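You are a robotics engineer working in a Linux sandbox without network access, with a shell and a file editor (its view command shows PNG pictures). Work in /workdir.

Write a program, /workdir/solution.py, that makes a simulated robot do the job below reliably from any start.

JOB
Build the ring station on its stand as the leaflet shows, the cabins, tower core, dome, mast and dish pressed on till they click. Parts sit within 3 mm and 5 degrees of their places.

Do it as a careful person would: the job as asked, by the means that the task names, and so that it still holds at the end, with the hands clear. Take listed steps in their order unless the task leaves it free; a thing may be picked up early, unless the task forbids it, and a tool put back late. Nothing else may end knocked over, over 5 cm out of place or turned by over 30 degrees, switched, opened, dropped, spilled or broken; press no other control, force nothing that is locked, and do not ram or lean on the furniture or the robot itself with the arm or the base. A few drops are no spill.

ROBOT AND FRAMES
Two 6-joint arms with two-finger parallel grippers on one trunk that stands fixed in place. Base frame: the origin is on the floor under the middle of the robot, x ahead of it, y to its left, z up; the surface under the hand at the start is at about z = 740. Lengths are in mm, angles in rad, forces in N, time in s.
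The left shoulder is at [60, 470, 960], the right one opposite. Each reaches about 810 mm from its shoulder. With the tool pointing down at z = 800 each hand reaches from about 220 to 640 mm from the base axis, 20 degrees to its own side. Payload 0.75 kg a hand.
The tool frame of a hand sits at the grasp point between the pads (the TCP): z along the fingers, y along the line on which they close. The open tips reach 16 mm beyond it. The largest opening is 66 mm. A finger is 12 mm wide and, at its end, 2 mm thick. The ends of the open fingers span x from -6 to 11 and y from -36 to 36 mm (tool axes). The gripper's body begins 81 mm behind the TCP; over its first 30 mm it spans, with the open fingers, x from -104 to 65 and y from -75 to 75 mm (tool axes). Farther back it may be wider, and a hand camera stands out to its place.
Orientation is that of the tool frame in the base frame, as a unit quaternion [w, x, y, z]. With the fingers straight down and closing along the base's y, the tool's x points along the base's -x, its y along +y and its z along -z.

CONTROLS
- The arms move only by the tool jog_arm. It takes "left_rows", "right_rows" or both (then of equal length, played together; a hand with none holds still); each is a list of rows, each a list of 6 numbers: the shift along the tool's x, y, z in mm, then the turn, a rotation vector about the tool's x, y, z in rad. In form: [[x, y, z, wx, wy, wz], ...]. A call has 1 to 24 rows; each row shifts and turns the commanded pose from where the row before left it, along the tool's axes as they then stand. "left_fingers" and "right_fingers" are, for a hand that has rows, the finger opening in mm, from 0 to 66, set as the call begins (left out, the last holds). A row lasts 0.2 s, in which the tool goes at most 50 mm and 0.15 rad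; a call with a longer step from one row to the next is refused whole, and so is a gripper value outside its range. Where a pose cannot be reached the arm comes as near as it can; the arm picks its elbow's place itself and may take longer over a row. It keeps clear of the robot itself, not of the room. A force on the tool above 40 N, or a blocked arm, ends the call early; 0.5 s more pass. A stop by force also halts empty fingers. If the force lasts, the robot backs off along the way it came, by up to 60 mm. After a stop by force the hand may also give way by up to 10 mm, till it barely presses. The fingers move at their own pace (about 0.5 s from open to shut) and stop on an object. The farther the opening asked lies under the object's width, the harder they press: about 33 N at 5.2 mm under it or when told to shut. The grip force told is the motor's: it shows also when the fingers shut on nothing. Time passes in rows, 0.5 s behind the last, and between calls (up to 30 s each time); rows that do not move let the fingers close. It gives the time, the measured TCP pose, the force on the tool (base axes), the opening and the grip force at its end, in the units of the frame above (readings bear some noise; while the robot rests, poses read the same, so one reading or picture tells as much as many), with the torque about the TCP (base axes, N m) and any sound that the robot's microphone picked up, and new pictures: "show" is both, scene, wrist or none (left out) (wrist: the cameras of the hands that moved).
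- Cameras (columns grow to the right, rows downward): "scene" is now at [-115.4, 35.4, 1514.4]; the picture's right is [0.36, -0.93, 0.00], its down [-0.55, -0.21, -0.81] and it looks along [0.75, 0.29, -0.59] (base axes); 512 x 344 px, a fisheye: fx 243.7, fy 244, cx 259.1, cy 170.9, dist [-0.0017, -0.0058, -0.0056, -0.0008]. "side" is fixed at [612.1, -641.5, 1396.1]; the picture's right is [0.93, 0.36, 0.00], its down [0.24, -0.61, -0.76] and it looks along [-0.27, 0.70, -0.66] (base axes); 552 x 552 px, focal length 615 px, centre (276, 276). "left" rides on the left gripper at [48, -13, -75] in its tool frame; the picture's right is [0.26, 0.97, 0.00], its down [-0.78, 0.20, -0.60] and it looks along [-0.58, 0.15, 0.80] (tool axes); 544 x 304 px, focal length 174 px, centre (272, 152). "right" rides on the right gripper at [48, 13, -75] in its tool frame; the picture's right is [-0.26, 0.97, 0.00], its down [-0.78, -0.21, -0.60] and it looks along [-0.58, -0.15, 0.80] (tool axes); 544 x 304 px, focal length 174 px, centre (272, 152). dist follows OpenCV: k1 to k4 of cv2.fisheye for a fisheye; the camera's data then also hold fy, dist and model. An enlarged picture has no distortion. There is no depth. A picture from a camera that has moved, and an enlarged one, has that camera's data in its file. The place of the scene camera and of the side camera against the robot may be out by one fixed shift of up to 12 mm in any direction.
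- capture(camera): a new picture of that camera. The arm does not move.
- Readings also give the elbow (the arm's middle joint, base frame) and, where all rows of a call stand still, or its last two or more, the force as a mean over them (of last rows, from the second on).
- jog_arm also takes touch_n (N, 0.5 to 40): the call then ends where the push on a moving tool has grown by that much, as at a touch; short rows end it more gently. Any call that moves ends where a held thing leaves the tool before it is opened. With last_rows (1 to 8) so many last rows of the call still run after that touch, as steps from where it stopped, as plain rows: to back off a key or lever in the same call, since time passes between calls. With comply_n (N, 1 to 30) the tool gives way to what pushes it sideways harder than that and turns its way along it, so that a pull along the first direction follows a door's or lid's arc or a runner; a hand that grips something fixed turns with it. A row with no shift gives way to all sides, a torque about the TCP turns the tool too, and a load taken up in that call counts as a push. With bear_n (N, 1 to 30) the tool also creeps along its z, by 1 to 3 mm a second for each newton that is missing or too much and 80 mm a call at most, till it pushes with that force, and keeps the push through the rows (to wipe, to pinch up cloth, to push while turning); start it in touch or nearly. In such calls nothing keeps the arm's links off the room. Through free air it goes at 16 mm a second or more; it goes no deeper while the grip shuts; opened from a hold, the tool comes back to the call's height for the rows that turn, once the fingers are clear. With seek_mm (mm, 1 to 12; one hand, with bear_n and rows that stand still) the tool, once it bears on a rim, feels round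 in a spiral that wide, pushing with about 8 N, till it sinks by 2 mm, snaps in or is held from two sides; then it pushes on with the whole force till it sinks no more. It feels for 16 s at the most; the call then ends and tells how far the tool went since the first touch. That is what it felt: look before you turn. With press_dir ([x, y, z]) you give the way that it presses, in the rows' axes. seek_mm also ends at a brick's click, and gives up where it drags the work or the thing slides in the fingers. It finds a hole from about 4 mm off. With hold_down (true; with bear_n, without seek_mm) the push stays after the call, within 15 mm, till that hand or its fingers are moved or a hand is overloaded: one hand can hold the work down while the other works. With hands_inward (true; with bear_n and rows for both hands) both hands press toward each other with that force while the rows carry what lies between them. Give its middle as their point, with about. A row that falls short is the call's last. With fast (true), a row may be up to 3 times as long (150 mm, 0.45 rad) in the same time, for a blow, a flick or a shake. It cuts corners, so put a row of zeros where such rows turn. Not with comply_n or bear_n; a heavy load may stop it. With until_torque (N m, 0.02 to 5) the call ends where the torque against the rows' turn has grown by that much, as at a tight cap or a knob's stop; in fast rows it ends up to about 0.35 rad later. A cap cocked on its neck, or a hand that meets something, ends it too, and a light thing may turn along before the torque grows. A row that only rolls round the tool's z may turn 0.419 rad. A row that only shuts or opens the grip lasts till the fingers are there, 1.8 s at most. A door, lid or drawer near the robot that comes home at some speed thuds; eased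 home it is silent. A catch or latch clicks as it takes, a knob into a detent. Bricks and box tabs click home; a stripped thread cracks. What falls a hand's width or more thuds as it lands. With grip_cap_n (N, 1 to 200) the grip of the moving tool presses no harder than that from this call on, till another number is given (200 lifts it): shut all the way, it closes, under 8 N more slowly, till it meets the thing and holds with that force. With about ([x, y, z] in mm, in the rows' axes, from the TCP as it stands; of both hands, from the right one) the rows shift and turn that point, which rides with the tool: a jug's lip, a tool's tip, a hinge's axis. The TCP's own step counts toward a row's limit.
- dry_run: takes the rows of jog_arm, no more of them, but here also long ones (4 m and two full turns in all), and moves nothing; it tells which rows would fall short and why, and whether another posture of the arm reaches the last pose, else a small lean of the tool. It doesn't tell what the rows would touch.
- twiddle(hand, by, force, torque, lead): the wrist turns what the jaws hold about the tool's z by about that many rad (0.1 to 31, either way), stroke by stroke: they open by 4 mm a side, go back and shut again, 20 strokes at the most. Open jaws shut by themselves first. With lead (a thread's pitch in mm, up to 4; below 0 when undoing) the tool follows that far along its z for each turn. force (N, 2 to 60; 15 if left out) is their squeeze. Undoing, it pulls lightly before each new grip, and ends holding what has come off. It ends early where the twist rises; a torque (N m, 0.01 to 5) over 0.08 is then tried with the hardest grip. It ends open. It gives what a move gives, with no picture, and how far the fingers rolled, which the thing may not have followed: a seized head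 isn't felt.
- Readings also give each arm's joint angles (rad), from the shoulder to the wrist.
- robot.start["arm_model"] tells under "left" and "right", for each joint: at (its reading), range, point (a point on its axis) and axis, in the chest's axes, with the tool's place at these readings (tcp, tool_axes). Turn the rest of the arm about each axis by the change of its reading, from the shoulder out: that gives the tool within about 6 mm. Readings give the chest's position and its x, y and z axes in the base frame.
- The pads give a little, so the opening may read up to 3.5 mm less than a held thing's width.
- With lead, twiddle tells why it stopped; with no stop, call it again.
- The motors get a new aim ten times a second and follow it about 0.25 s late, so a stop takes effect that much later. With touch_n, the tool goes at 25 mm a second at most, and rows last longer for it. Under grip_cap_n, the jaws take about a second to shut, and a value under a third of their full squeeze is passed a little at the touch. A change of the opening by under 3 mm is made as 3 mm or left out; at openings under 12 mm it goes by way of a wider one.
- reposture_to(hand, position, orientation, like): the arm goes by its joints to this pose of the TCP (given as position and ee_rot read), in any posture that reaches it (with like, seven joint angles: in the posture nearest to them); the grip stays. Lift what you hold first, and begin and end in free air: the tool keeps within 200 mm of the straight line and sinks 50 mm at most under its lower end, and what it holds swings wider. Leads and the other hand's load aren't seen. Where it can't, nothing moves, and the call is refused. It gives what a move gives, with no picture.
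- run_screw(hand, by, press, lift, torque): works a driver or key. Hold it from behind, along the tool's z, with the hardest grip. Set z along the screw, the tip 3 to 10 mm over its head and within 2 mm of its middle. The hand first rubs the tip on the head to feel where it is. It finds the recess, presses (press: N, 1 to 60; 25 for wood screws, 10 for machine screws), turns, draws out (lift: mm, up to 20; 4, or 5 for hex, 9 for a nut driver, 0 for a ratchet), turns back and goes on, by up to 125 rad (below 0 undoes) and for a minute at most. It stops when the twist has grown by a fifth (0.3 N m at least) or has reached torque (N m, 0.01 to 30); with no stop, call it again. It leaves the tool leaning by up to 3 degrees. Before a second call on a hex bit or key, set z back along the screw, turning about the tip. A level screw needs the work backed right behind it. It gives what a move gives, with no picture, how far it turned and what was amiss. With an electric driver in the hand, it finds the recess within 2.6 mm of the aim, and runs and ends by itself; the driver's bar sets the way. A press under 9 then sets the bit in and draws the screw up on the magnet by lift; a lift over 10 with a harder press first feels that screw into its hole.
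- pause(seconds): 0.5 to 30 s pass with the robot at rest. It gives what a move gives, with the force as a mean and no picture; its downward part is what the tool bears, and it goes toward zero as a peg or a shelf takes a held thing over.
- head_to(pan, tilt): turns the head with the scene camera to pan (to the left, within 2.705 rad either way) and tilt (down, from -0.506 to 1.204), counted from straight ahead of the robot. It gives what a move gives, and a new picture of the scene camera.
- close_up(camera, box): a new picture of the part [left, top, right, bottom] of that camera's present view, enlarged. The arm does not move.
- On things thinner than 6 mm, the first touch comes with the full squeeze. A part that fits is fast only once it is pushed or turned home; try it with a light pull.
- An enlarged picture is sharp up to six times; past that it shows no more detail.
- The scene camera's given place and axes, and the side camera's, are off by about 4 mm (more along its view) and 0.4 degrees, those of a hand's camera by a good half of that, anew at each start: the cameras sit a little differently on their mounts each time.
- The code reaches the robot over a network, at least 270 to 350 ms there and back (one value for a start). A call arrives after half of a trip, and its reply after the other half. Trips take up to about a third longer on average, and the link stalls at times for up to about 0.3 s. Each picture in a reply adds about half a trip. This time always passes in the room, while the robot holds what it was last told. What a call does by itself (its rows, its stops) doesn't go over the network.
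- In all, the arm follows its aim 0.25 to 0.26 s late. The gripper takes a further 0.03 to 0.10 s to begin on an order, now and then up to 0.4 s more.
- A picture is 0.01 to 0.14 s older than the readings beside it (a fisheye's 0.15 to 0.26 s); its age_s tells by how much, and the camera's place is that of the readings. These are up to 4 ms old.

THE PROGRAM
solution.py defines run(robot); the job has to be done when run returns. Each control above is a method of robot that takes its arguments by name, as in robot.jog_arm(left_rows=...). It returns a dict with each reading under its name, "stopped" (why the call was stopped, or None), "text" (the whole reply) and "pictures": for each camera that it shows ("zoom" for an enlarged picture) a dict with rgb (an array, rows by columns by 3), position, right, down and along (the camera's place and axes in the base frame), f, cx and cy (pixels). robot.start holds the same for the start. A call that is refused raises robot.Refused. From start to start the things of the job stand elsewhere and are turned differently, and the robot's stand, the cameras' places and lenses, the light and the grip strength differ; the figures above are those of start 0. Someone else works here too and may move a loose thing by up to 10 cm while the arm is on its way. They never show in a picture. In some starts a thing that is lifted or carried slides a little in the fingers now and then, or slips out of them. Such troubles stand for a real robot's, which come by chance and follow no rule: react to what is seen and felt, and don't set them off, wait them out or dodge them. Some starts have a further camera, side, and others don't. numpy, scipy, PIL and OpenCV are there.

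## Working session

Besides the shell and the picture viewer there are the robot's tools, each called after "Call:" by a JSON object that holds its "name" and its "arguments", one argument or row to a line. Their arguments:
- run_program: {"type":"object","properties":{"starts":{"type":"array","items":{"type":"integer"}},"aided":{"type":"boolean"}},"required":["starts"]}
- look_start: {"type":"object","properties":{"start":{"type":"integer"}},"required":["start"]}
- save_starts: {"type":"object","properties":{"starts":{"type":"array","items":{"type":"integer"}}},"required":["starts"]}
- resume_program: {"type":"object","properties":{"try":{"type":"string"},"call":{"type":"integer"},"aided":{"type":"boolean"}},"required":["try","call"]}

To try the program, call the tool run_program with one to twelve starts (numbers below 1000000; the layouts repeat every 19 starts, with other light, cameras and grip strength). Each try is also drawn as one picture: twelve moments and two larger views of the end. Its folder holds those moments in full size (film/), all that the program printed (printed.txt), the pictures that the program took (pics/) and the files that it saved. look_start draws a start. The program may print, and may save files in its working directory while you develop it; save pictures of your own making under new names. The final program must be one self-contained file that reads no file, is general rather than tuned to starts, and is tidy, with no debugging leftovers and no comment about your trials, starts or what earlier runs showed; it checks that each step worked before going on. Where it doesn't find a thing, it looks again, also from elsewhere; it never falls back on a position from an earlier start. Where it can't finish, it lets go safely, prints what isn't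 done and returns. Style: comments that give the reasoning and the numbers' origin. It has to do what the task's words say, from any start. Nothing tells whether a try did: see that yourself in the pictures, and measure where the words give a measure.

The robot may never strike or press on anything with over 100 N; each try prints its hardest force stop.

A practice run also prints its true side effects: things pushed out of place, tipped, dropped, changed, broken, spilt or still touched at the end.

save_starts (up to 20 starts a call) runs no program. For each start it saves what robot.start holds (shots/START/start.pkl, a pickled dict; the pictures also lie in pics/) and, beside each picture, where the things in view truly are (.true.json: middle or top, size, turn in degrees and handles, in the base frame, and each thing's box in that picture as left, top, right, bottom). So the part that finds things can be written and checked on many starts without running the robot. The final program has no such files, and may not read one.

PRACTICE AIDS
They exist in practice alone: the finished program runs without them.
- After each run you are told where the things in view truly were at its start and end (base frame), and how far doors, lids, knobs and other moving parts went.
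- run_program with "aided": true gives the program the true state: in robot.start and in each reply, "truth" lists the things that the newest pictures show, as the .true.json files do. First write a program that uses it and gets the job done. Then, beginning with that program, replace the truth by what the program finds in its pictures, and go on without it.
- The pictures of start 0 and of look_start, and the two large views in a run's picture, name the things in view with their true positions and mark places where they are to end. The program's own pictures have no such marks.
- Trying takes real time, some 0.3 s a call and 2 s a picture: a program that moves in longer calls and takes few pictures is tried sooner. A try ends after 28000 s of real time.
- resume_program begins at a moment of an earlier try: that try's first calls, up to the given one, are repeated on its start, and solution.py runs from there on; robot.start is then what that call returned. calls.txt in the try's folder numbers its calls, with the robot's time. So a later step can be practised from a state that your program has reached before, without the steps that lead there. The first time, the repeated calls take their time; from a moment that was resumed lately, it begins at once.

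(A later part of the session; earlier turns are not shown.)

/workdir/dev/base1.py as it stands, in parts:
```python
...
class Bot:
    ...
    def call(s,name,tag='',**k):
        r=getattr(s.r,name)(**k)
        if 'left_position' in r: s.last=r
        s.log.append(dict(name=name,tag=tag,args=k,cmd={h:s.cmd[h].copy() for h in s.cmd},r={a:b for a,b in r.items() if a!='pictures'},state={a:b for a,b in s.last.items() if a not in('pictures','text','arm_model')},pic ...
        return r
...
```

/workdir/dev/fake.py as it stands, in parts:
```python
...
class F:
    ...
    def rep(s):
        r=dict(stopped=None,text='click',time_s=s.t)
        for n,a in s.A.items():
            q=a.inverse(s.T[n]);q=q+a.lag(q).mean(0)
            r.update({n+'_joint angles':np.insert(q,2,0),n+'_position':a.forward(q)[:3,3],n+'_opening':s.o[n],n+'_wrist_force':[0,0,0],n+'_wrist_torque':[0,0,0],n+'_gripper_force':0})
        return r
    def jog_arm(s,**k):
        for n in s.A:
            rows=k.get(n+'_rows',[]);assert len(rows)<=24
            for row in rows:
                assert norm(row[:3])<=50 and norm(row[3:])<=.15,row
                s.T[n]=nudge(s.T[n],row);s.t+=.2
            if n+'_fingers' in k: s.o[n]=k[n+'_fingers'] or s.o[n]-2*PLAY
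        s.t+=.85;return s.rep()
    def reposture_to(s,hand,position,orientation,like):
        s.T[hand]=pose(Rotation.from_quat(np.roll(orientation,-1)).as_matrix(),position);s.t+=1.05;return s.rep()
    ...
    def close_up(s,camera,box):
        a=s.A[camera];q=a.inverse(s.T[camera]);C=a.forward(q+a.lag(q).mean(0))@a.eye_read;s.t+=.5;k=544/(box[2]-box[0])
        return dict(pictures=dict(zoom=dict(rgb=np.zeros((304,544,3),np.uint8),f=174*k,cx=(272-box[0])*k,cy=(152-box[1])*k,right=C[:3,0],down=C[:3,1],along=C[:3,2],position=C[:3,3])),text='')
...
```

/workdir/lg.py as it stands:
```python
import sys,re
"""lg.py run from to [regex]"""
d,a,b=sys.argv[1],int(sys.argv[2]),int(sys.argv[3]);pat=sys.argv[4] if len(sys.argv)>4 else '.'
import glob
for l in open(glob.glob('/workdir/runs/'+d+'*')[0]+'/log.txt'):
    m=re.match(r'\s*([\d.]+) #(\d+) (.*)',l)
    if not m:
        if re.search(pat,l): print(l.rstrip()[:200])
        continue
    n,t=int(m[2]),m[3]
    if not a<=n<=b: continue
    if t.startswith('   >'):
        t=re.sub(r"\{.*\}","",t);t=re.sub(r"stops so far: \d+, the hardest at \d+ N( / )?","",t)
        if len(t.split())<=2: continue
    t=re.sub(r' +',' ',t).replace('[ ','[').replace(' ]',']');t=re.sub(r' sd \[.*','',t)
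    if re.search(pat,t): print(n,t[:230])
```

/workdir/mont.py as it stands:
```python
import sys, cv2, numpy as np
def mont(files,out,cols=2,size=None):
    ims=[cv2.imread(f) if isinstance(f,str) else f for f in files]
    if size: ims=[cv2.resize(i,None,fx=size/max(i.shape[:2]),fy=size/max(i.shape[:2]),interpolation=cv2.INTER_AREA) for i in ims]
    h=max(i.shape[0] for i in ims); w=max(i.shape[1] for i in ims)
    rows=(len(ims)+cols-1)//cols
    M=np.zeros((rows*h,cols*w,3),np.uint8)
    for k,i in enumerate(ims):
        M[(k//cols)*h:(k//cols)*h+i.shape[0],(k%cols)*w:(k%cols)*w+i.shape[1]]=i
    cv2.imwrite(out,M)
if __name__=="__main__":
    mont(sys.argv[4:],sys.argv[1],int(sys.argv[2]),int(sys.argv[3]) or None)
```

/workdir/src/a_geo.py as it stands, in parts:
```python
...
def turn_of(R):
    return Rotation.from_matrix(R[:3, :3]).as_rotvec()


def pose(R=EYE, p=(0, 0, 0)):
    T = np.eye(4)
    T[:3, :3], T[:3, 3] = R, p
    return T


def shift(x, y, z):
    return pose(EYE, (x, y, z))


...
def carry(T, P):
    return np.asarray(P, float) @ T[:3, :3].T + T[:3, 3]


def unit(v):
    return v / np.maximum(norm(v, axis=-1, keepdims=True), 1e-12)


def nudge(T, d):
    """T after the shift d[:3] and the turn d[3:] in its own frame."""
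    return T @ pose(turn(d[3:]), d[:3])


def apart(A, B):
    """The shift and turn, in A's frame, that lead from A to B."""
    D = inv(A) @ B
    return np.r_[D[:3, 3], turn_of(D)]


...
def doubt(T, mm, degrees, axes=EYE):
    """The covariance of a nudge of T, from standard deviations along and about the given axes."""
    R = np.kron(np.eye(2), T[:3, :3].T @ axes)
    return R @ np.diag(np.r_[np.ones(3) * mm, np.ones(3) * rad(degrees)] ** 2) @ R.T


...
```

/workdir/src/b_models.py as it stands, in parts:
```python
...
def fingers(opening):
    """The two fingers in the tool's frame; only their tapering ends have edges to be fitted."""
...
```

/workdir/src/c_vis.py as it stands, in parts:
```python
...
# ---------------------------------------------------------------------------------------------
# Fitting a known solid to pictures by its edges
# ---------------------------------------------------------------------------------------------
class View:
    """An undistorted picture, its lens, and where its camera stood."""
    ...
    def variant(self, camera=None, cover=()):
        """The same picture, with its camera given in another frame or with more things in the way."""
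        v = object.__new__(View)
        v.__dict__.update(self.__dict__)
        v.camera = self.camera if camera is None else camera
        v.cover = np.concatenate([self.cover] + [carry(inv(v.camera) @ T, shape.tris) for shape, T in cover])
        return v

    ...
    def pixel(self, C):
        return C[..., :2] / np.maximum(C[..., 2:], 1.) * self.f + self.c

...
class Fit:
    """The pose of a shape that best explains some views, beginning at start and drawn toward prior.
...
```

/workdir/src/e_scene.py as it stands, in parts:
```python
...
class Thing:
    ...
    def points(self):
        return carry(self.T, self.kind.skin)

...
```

```bash
cd /workdir && cp -r src /tmp/src_017 && cat > src/d_arm.py <<'EOF'
from c_vis import *

# ---------------------------------------------------------------------------------------------
# The arms
# ---------------------------------------------------------------------------------------------

# Link lengths and joint ranges as robot.start["arm_model"] gives them. The upper arm is cranked.
UPPER, CRANK, FORE, HAND = np.hypot(300, 60), np.arctan2(60, 300), 300., 199.7
LOW = np.array([-3.05, -1.81, .2, -3.05, .2, -3.05])       # the wrist's pitch stays off its dead point at 0
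HIGH = np.array([3.05, 1.22, 3.1, 3.05, 2.19, 3.05])
STRETCH = 594.      # farthest from the shoulder that the wrist is sent; the arm is straight at 606
DOWN = pose(np.diag([-1., 1., -1.]))
TIP = np.array([3.65, 0., 15.6])       # the middle of the fingers' ends in the tool's frame
# The plate that carries both arms ends at this x and z. Balls (tool frame, radius) that cover the hand keep off it.
PLATE = (210., 900.)
HULL = np.array([(0, 45, -96, 48), (0, -45, -96, 48), (-80, 0, -110, 42), (50, 0, -86, 36), (0, 0, -160, 55), (0, 0, -210, 55)], float)
# Each joint's stiffness (N m / rad), from the force that is read when the command lies beyond a hard stop,
# and the scatter (rad) with which it lands when it is sent somewhere.
STIFFNESS = np.array([70., 270., 250., 90., 125., 12.])
LANDING = np.array([.8, 1.2, 1.5, 1.4, 1.7, 2.]) * 1e-3
JOINT_SETS = [[j for j in range(6) if k >> j & 1] for k in range(1, 64)]


def spin(a, i, j):
    """Rotation matrices for an array of angles, turning axis i toward axis j."""
    R = np.tile(EYE, np.shape(a) + (1, 1))
    R[..., i, i] = R[..., j, j] = np.cos(a)
    R[..., j, i] = np.sin(a)
    R[..., i, j] = -np.sin(a)
    return R


class Trouble(Exception):
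    """A step didn't go as planned; the caller looks again and tries anew."""


class Arm:
    """One arm with its hand and camera.

    The motors' readings are off by a fixed angle in each joint, which calibration finds. Poses
    here are true ones; q and aim are the joint angles as read and as last commanded."""

    def __init__(self, robot, name):
        self.robot, self.name = robot, name
        self.side = 1 if name == 'right' else -1
        self.shoulder = np.array([60., -470. * self.side, 960.])
        self.offset, self.reach, self.extra_lag = np.zeros(6), np.zeros(3), np.zeros((2, 6))
        self.clicks = 0
        self.note(robot.start)
        self.aim = self.q
        self.lens = View(robot.start['pictures'][name])
        self.eye_read = inv(self.forward(self.q)) @ self.lens.camera
        self.eye = self.eye_read
        self.parked, self.held = False, None

    def forward(self, q):
        s = self.side
        A = spin(s * q[0], 0, 1)
        F = A @ spin(q[1] + q[2], 2, 0)
        R = F @ spin(s * q[3], 0, 1) @ spin(q[4], 2, 0) @ spin(s * q[5], 0, 1)
        return pose(R, self.shoulder + UPPER * (A @ spin(q[1] + CRANK, 2, 0))[:, 2] + FORE * F[:, 2] + HAND * R[:, 2])

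    def inverse(self, T):
        """The joint angles, elbow up, for a pose or an array of poses; stretched out where too far."""
        s = self.side
        w = T[..., :3, 3] - HAND * T[..., :3, 2] - self.shoulder
        d = norm(w, axis=-1)
        yaw = np.arctan2(w[..., 1], w[..., 0])
        bend = np.arccos(np.clip((d * d - UPPER ** 2 - FORE ** 2) / (2 * UPPER * FORE), -1, 1))
        lean = np.arccos(w[..., 2] / d) - np.arctan2(FORE * np.sin(bend), UPPER + FORE * np.cos(bend))
        M = spin(-lean - bend, 2, 0) @ spin(-yaw, 0, 1) @ T[..., :3, :3]
        return np.stack([s * yaw, lean - CRANK, bend + CRANK, s * np.arctan2(M[..., 1, 2], M[..., 0, 2]),
                         np.arccos(np.clip(M[..., 2, 2], -1, 1)), s * np.arctan2(M[..., 2, 1], -M[..., 2, 0])], -1)

    def tool(self, q=None):
        return self.forward((self.q if q is None else q) + self.offset) @ shift(*self.reach)

    def joints_for(self, T):
        return self.inverse(T @ shift(*-self.reach)) - self.offset

    def plate_gap(self, T, q):
        """The room between the robot's own plate and the hand or the forearm."""
        def gap(x, z, radius):
            return np.hypot(np.maximum(x - PLATE[0], 0), np.maximum(z - PLATE[1], 0)) - radius
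        x, z = (T[..., k, :3] @ HULL[:, :3].T + T[..., k, 3:] for k in (0, 2))
        pitch, back = q[..., 1:2] + q[..., 2:3], np.array([70., 140.])
        forearm = gap(x[..., -1:] - back * np.sin(pitch) * np.cos(q[..., :1]), z[..., -1:] - back * np.cos(pitch), 40)
        return np.minimum(gap(x, z, HULL[:, 3]).min(-1), forearm.min(-1))

    def strain(self, T):
        """How awkward poses are for this arm: 0 when easy, infinite when out of reach."""
        q = self.joints_for(T)
        bend = q[..., 2] - CRANK - .015
        d = np.sqrt(UPPER ** 2 + FORE ** 2 + 2 * UPPER * FORE * np.cos(np.maximum(bend, 0)))
        room = (np.minimum(q - LOW, HIGH - q) * (1, 1.8, 1, 1, 1, 1)).min(-1)       # the shoulder needs the least spare
        room = np.minimum(room, self.plate_gap(T, q) / 120)
        cost = (np.maximum(d - 555, 0) / 25) ** 2 + (np.maximum(.35 - room, 0) / .15) ** 2 + .3 * q[..., 3] ** 2
        return np.where((d < STRETCH) & (room > .08) & (np.abs(q[..., 3]) < 2), cost, np.inf)

    def within_reach(self, T):
        """T, drawn toward the shoulder if the arm would be overstretched."""
        w = T[:3, 3] - HAND * T[:3, 2] - self.shoulder
        return shift(*-unit(w) * max(0, norm(w) - STRETCH + 3)) @ T

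    def jacobian(self, point):
        """How a point of the tool moves and how the tool turns (base axes) with each joint."""
        T = self.tool()
        return np.array([np.r_[carry(U, point) - carry(T, point), turn_of(U @ inv(T))]
                         for U in (self.tool(self.q + d) for d in np.eye(6) * 1e-4)]).T * 1e4

    def miss(self, T, point):
        """What the point (tool frame) and the tool's orientation lack of T, in base axes."""
        now = self.tool()
        return np.r_[carry(T, point) - carry(now, point), turn_of(T @ inv(now))]

    def note(self, reply):
        """Takes in a reply's readings. The joints are told to 1 mrad; the position sharpens them."""
        q = np.array(reply[self.name + '_joint angles'])[[0, 1, 3, 4, 5, 6]]
        p = self.forward(q)[:3, 3]
        J = np.array([self.forward(q + d)[:3, 3] - p for d in np.eye(6) * 1e-4]).T * 1e4
        self.q = q + J.T @ np.linalg.solve(J @ J.T + 1e4 * EYE, reply[self.name + '_position'] - p)
        self.opening = reply[self.name + '_opening']
        self.force = np.array(reply[self.name + '_wrist_force'])
        self.reply = reply
        self.listen(reply)

    def listen(self, reply):
        for line in reply['text'].split('\n'):
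            if line.startswith('heard'):
                self.clicks += line.count('snap') + line.count('click')

    def check(self):
        if self.reply['stopped']:
            self.aim = self.q       # a stop sets the command to the measured pose
            raise Trouble(self.reply['stopped'])

    def jog(self, rows, opening=None):
        args = {self.name + '_rows': [[float(x) for x in row] for row in rows]}
        if opening is not None:
            args[self.name + '_fingers'] = float(np.clip(opening, 0, 66))
        self.note(self.robot.jog_arm(show='none', **args))
        self.check()

    def command(self, aim):
        """An absolute move. Unlike a jog it leaves no drift in the command, so the fine work is done by it."""
        T = self.forward(aim)
        x, y, z, w = Rotation.from_matrix(T[:3, :3]).as_quat().tolist()
        try:
            self.note(self.robot.reposture_to(hand=self.name, position=T[:3, 3].tolist(), orientation=[w, x, y, z],
                                              like=np.insert(aim, 2, 0).tolist()))
        except self.robot.Refused as refusal:
            raise Trouble(f'a move was refused ({refusal})')
        self.aim = aim
        self.check()

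    def grip(self, opening):
        self.jog([[0] * 6] * 2, opening)

    def lag(self, q):
        """Friction and weight leave each joint off its command: by the first row when it last moved
        down its scale, by the second when up. Measured in free air; the shoulder's grows with reach."""
        r = UPPER * np.sin(q[1] + CRANK) + FORE * np.sin(q[1] + q[2])
        return np.array([[2.6, .074 * r, 11, 1.7, 5.5, 2.5], [-2.6, .027 * (r - 285), 1, -1.7, -.5, -3]]) * 1e-3 + self.extra_lag

    def lead(self, q, aim, goal):
        """The command that takes the joints from q, held by aim, to goal.

        A joint that is to stay is commanded well inside its friction, where the scatter can't move it."""
        most, least = self.lag(goal)
        inside = np.minimum(2 * LANDING, (most - least) / 2)
        stay = np.clip(aim, q - most + inside, q - least - inside)
        return np.where(np.abs(goal - q) > 2e-5, goal - np.where(goal > q, least, most), stay)

    def follow(self, stops, pace=40., opening=None):
        """Runs through the joint angles in stops at pace mm a row, easing in and out."""
        aims, q = [self.aim], self.q
        for stop in stops:
            aims += [self.lead(q, aims[-1], q + (stop - q) * .1)]
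            aims += [self.lead(q + (stop - q) * .1, aims[-1], stop)]
            q = stop
        fine = np.concatenate([np.linspace(a, b, 10, endpoint=False) for a, b in zip(aims, aims[1:])] + [aims[-1:]])
        poses = [self.forward(q) for q in fine]
        steps = np.array([apart(A, B) for A, B in zip(poses, poses[1:])])
        run = np.r_[0, np.cumsum(np.maximum(norm(steps[:, :3], axis=1) / pace, norm(steps[:, 3:], axis=1) / .13))]
        n = int(run[-1] + 1)
        shares = np.minimum(np.minimum(np.arange(1, n + 3), np.arange(n + 2, 0, -1)), 2.5) if n > 3 else np.ones(n)
        at = np.r_[0, np.cumsum(shares)] / shares.sum() * run[-1]
        path = np.array([np.interp(at, run, column) for column in fine.T]).T
        rows = [apart(self.forward(a), self.forward(b)) for a, b in zip(path, path[1:])]
        for first in range(0, len(rows), 24):
            self.jog(rows[first:first + 24], opening)
        self.aim = path[-1]

    def line(self, T, pace=15., opening=None):
        """A straight move."""
        A = self.tool()
        d = apart(A, T)
        n = int(norm(d[:3]) / 15) + 1
        self.follow([self.joints_for(nudge(A, d * (k + 1) / n)) for k in range(n)], pace, opening)

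    def rise(self, mm, pace=15.):
        self.line(self.within_reach(shift(0, 0, mm) @ self.tool()), pace)

    def step(self, T, point, within, free=True):
        """One correction toward T by the readings; within scales the six parts of the miss.

        Every joint that moves lands a little off, so it uses the set of joints that promises the least
        remaining error. In free air, where they land also improves the model of their lag."""
        e, J = self.miss(T, point) / within, self.jacobian(point) / np.array(within)[:, None]
        least, move = e @ e, None
        for chosen in JOINT_SETS:
            dq = np.zeros(6)
            dq[chosen] = np.linalg.solve(J[:, chosen].T @ J[:, chosen] + np.eye(len(chosen)) * 300, J[:, chosen].T @ e)
            left = ((J @ dq - e) ** 2).sum() + ((J * LANDING * (dq != 0)) ** 2).sum() / 2
            if left < least:
                least, move = left, dq
        if move is None:
            return False
        before = self.q
        self.command(self.lead(self.q, self.aim, self.q + move))
        for j in np.nonzero((self.q - before) * np.sign(move) > LANDING / 2)[0] if free else ():
            way = int(move[j] > 0)
            self.extra_lag[way, j] += .25 * np.clip((self.q - self.aim - self.lag(self.q)[way])[j], -.006, .006)
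        return True

    def settle(self, T, point, within, tries=4):
        for _ in range(tries):
            if norm(self.miss(T, point) / within) < 1 or not self.step(T, point, within):
                return

    def bear(self, T, point, force):
        """Presses that point of the tool, held up at T, on what is under it with a force (N, base axes).

        A command that merely lay deeper would also shove sideways, by about 0.7 of the push, since the joints
        give unequally. So each joint is commanded on by just its own torque over its stiffness."""
        q, J = self.joints_for(T), self.jacobian(point)
        lag, sinking = self.lag(q), np.linalg.solve(J, (0, 0, -1, 0, 0, 0))
        trail = lag.mean(0) + np.clip(sinking / 5e-4, -1, 1) * (lag[1] - lag[0]) / 2
        self.command(q - trail + J[:3].T @ force / 1000 / STIFFNESS)

    def zoom(self, points, border=1.25):
        """An enlarged picture that takes in these points."""
        size = np.array([self.lens.w, self.lens.h], float)
        uv = np.clip(self.lens.pixel(carry(inv(self.tool() @ self.eye), points)), 0, size)
        half = size / 2 * np.clip((np.ptp(uv, axis=0) * border / size).max(), 1 / 6, 1)
        middle = np.clip((uv.min(0) + uv.max(0)) / 2, half, size - half)
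        reply = self.robot.close_up(camera=self.name, box=np.r_[middle - half, middle + half].tolist())
        self.listen(reply)
        view = View(reply['pictures']['zoom'])
        view.q = self.inverse(view.camera @ inv(self.eye_read))
        view.tool = self.tool(view.q)
        return view.variant(view.tool @ self.eye)

    def look(self, points, border=1.25):
        view = self.zoom(points, border)
        return view.variant(cover=[(fingers(self.opening), view.tool)])

    def find_eye(self):
        """The camera sits some mm off its nominal place; the open fingertips in its picture tell how."""
        tips = [TIP + (0, y, z) for y in (-42, 42) for z in (0, -20)]
        view = self.zoom(carry(self.tool(), tips)).variant(self.eye_read)
        shape, T = fingers(self.opening), pose()
        for _ in range(3):
            fit = Fit(shape, [view], pose(), doubt(pose(), 3, .02), T)
            T = fit.T
        if fit.match < .6:
            raise Trouble('the fingertips are not clear in the picture')
        self.eye = inv(T) @ self.eye_read
EOF
python3 - <<'EOF'
import pickle
d=pickle.load(open('/workdir/shots/0/start.pkl','rb'));print(d.keys());print(repr(d.get('text'))[:300])
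EOF
python3 lg.py 017_start8 520 566 | cut -c1-170 | head -50
```

```text
dict_keys(['stopped', 'text', 'time_s', 'left_position', 'left_ee_rot', 'left_wrist_force', 'left_wrist_torque', 'left_opening', 'left_gripper_force', 'left_joint angles', 'left_elbow', 'right_position', 'right_ee_rot', 'right_wrist_force', 'right_wrist_torque', 'right_opening', 'right_gripper_force', 'right_joint angles', 'right_elbow', 'chest position', 'chest axes', 'head pan, tilt', 'pictures', 'arm_model'])
'time_s: 0.0\nleft_position: [341.5, 87.0, 968.1]\nleft_ee_rot: [-0.004, 0.002, 1.0, 0.006]\nleft_wrist_force: [0.4, 0.9, 0.3]\nleft_wrist_torque: [0.0, 0.06, -0.03]\nleft_opening: 66.0\nleft_gripper_force: 0.1\nleft_joint angles: [0.937, 0.438, 0.0, 1.262, 0.0, 1.457, 0.932]\nleft_elbow: [166.8, 32
520 == checkpoint mast 8 cpu 88
523 inspect mast match 0.85 rim 0.94 [-6.82 3.23 1.52] tilt 96.4
523 pick right mast cost 2.3 lean 14 width 9.6 [301.52 -379.57 746.5]
530 at grasp [0.17 0.44 0.68 -0.14 -0.42 0.35]
531 gripped 8.4 33.0
534 held match 0.79 [-0.01 -0.03 -0.71 0.11 1.1 0.05]
535 station match 0.57 n 65 [-0.39 -0.49 -1.67 0.57 -0.38 -0.62]
542 held match 0.70 [-0.04 0.03 0.14 0.17 -0.02 -0.11]
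542 station match 0.34 n 21 [-1.38 -4.56 2.4 -0.12 0.02 0.]
542 miss [4.38 -0.9 3.77 -0.13 -0.96 0.21]
548 held match 0.75 [0.06 -0.09 -0.1 0.1 0.09 0.18]
548 station match 0.22 n 18 [-3.22 -2.12 1.25 -0.08 0.02 0.]
548 miss [2.71 -2.89 2.78 -0.07 -0.22 0.51]
554 held match 0.73 [0.03 0. -0.05 0.17 0.03 0.08]
554 station match 0.32 n 28 [1.37 -2.69 1.19 -0.15 0.13 0.01]
554 miss [2.74 1.65 3.74 0.01 -0.07 0.79]
560 held match 0.75 [0.06 0.03 -0.06 0.11 0.11 -0.06]
560 station match 0.44 n 27 [-0.17 1.83 -1. 0.9 -0.09 -0.04]
560 miss [0.42 0.16 -0.66 -0.19 0.36 1.15]
561 lowered 6 [0.1 -0.64 -1.12 -0.45 -0.02 0.37] [4. 9.4 -4.3]
562 lowered 1.5 [-3.41 1.42 -1.33 -0.05 0.39 0.2] [-0.9 -7.9 6.2]
563 pressed 10 [-6.73 4.46 4.71 0.44 0.58 0.64] [-2.6 -11. 12.3]
564 pressed 20 [-7.3 4.13 4.53 0.77 1.44 1.1] [-7.7 -16.3 21.5]
565  > jog_arm stopped in row 7 (right hand): the force on the tool passed its limit at 40 N (the readings are from after the stop); the commanded pose is now the measure
565 pressed 30 [-7.87 1.94 3.31 1.08 1.94 1.19] [-0.9 -3. 1.]
  File "/workdir/src/h_build.py", line 192, in build
    plan = self.pick(plan, free)
  File "/workdir/src/h_build.py", line 51, in pick
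    self.travel(arm, self.look_pose(arm, planned, Space(self.scene)), 66)
    ~~~~~~~~~~~^^^^^^^^^^^^^^^^^^^^^^^^^^^^^^^^^^^^^^^^^^^^^^^^^^^^^^^^^^
  File "/workdir/src/g_job.py", line 54, in travel
    arm.follow([high[0], high[1], arm.joints_for(arm.within_reach(T))], opening=opening)
    ~~~~~~~~~~^^^^^^^^^^^^^^^^^^^^^^^^^^^^^^^^^^^^^^^^^^^^^^^^^^^^^^^^^^^^^^^^^^^^^^^^^^
  File "/workdir/src/d_arm.py", line 170, in follow
    raise Trouble('the arm fell short')
d_arm.Trouble: the arm fell short
During handling of the above exception, another exception occurred:
Traceback (most recent call last):
  File "/workdir/dev/devrun.py", line 32, in run
    else: b.build()
          ~~~~~~~^^
  File "/workdir/src/h_build.py", line 202, in build
    self.clear_view()
    ~~~~~~~~~~~~~~~^^
  File "/workdir/src/g_job.py", line 63, in clear_view
    self.park(arm)
    ~~~~~~~~~^^^^^
  File "/workdir/src/g_job.py", line 58, in park
    self.travel(arm, PARKED[arm.name])
    ~~~~~~~~~~~^^^^^^^^^^^^^^^^^^^^^^^
```

```bash
cd /workdir && python3 mont.py /tmp/p.png 3 560 runs/017_start8/dbg/{0535,0542,0560,0490,0387,0289}_station.jpg 2>&1 | tail -1; ls runs/017_start8/dbg/*station.jpg | tr '\n' ' ' | sed 's#runs/017_start8/dbg/##g;s/_station.jpg//g'
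```

```text
AttributeError: 'NoneType' object has no attribute 'shape'
0066 0073 0079 0094 0101 0107 0109 0115 0121 0135 0142 0148 0187 0194 0200 0215 0222 0228 0232 0236 0244 0280 0287 0293 0323 0330 0336 0342 0348 0356 0373 0380 0386 0416 0423 0431 0445 0452 0458 0476 0482 0488 0494 0535 0542 0548 0554 0560 0568 0583 0590 0594 0600 0606 0614 
```

```bash
cd /workdir && python3 mont.py /tmp/p.png 2 760 runs/017_start8/dbg/{0535,0542,0494,0423,0293,0590}_station.jpg 2>&1 | tail -1
```

```text
(no output)
```

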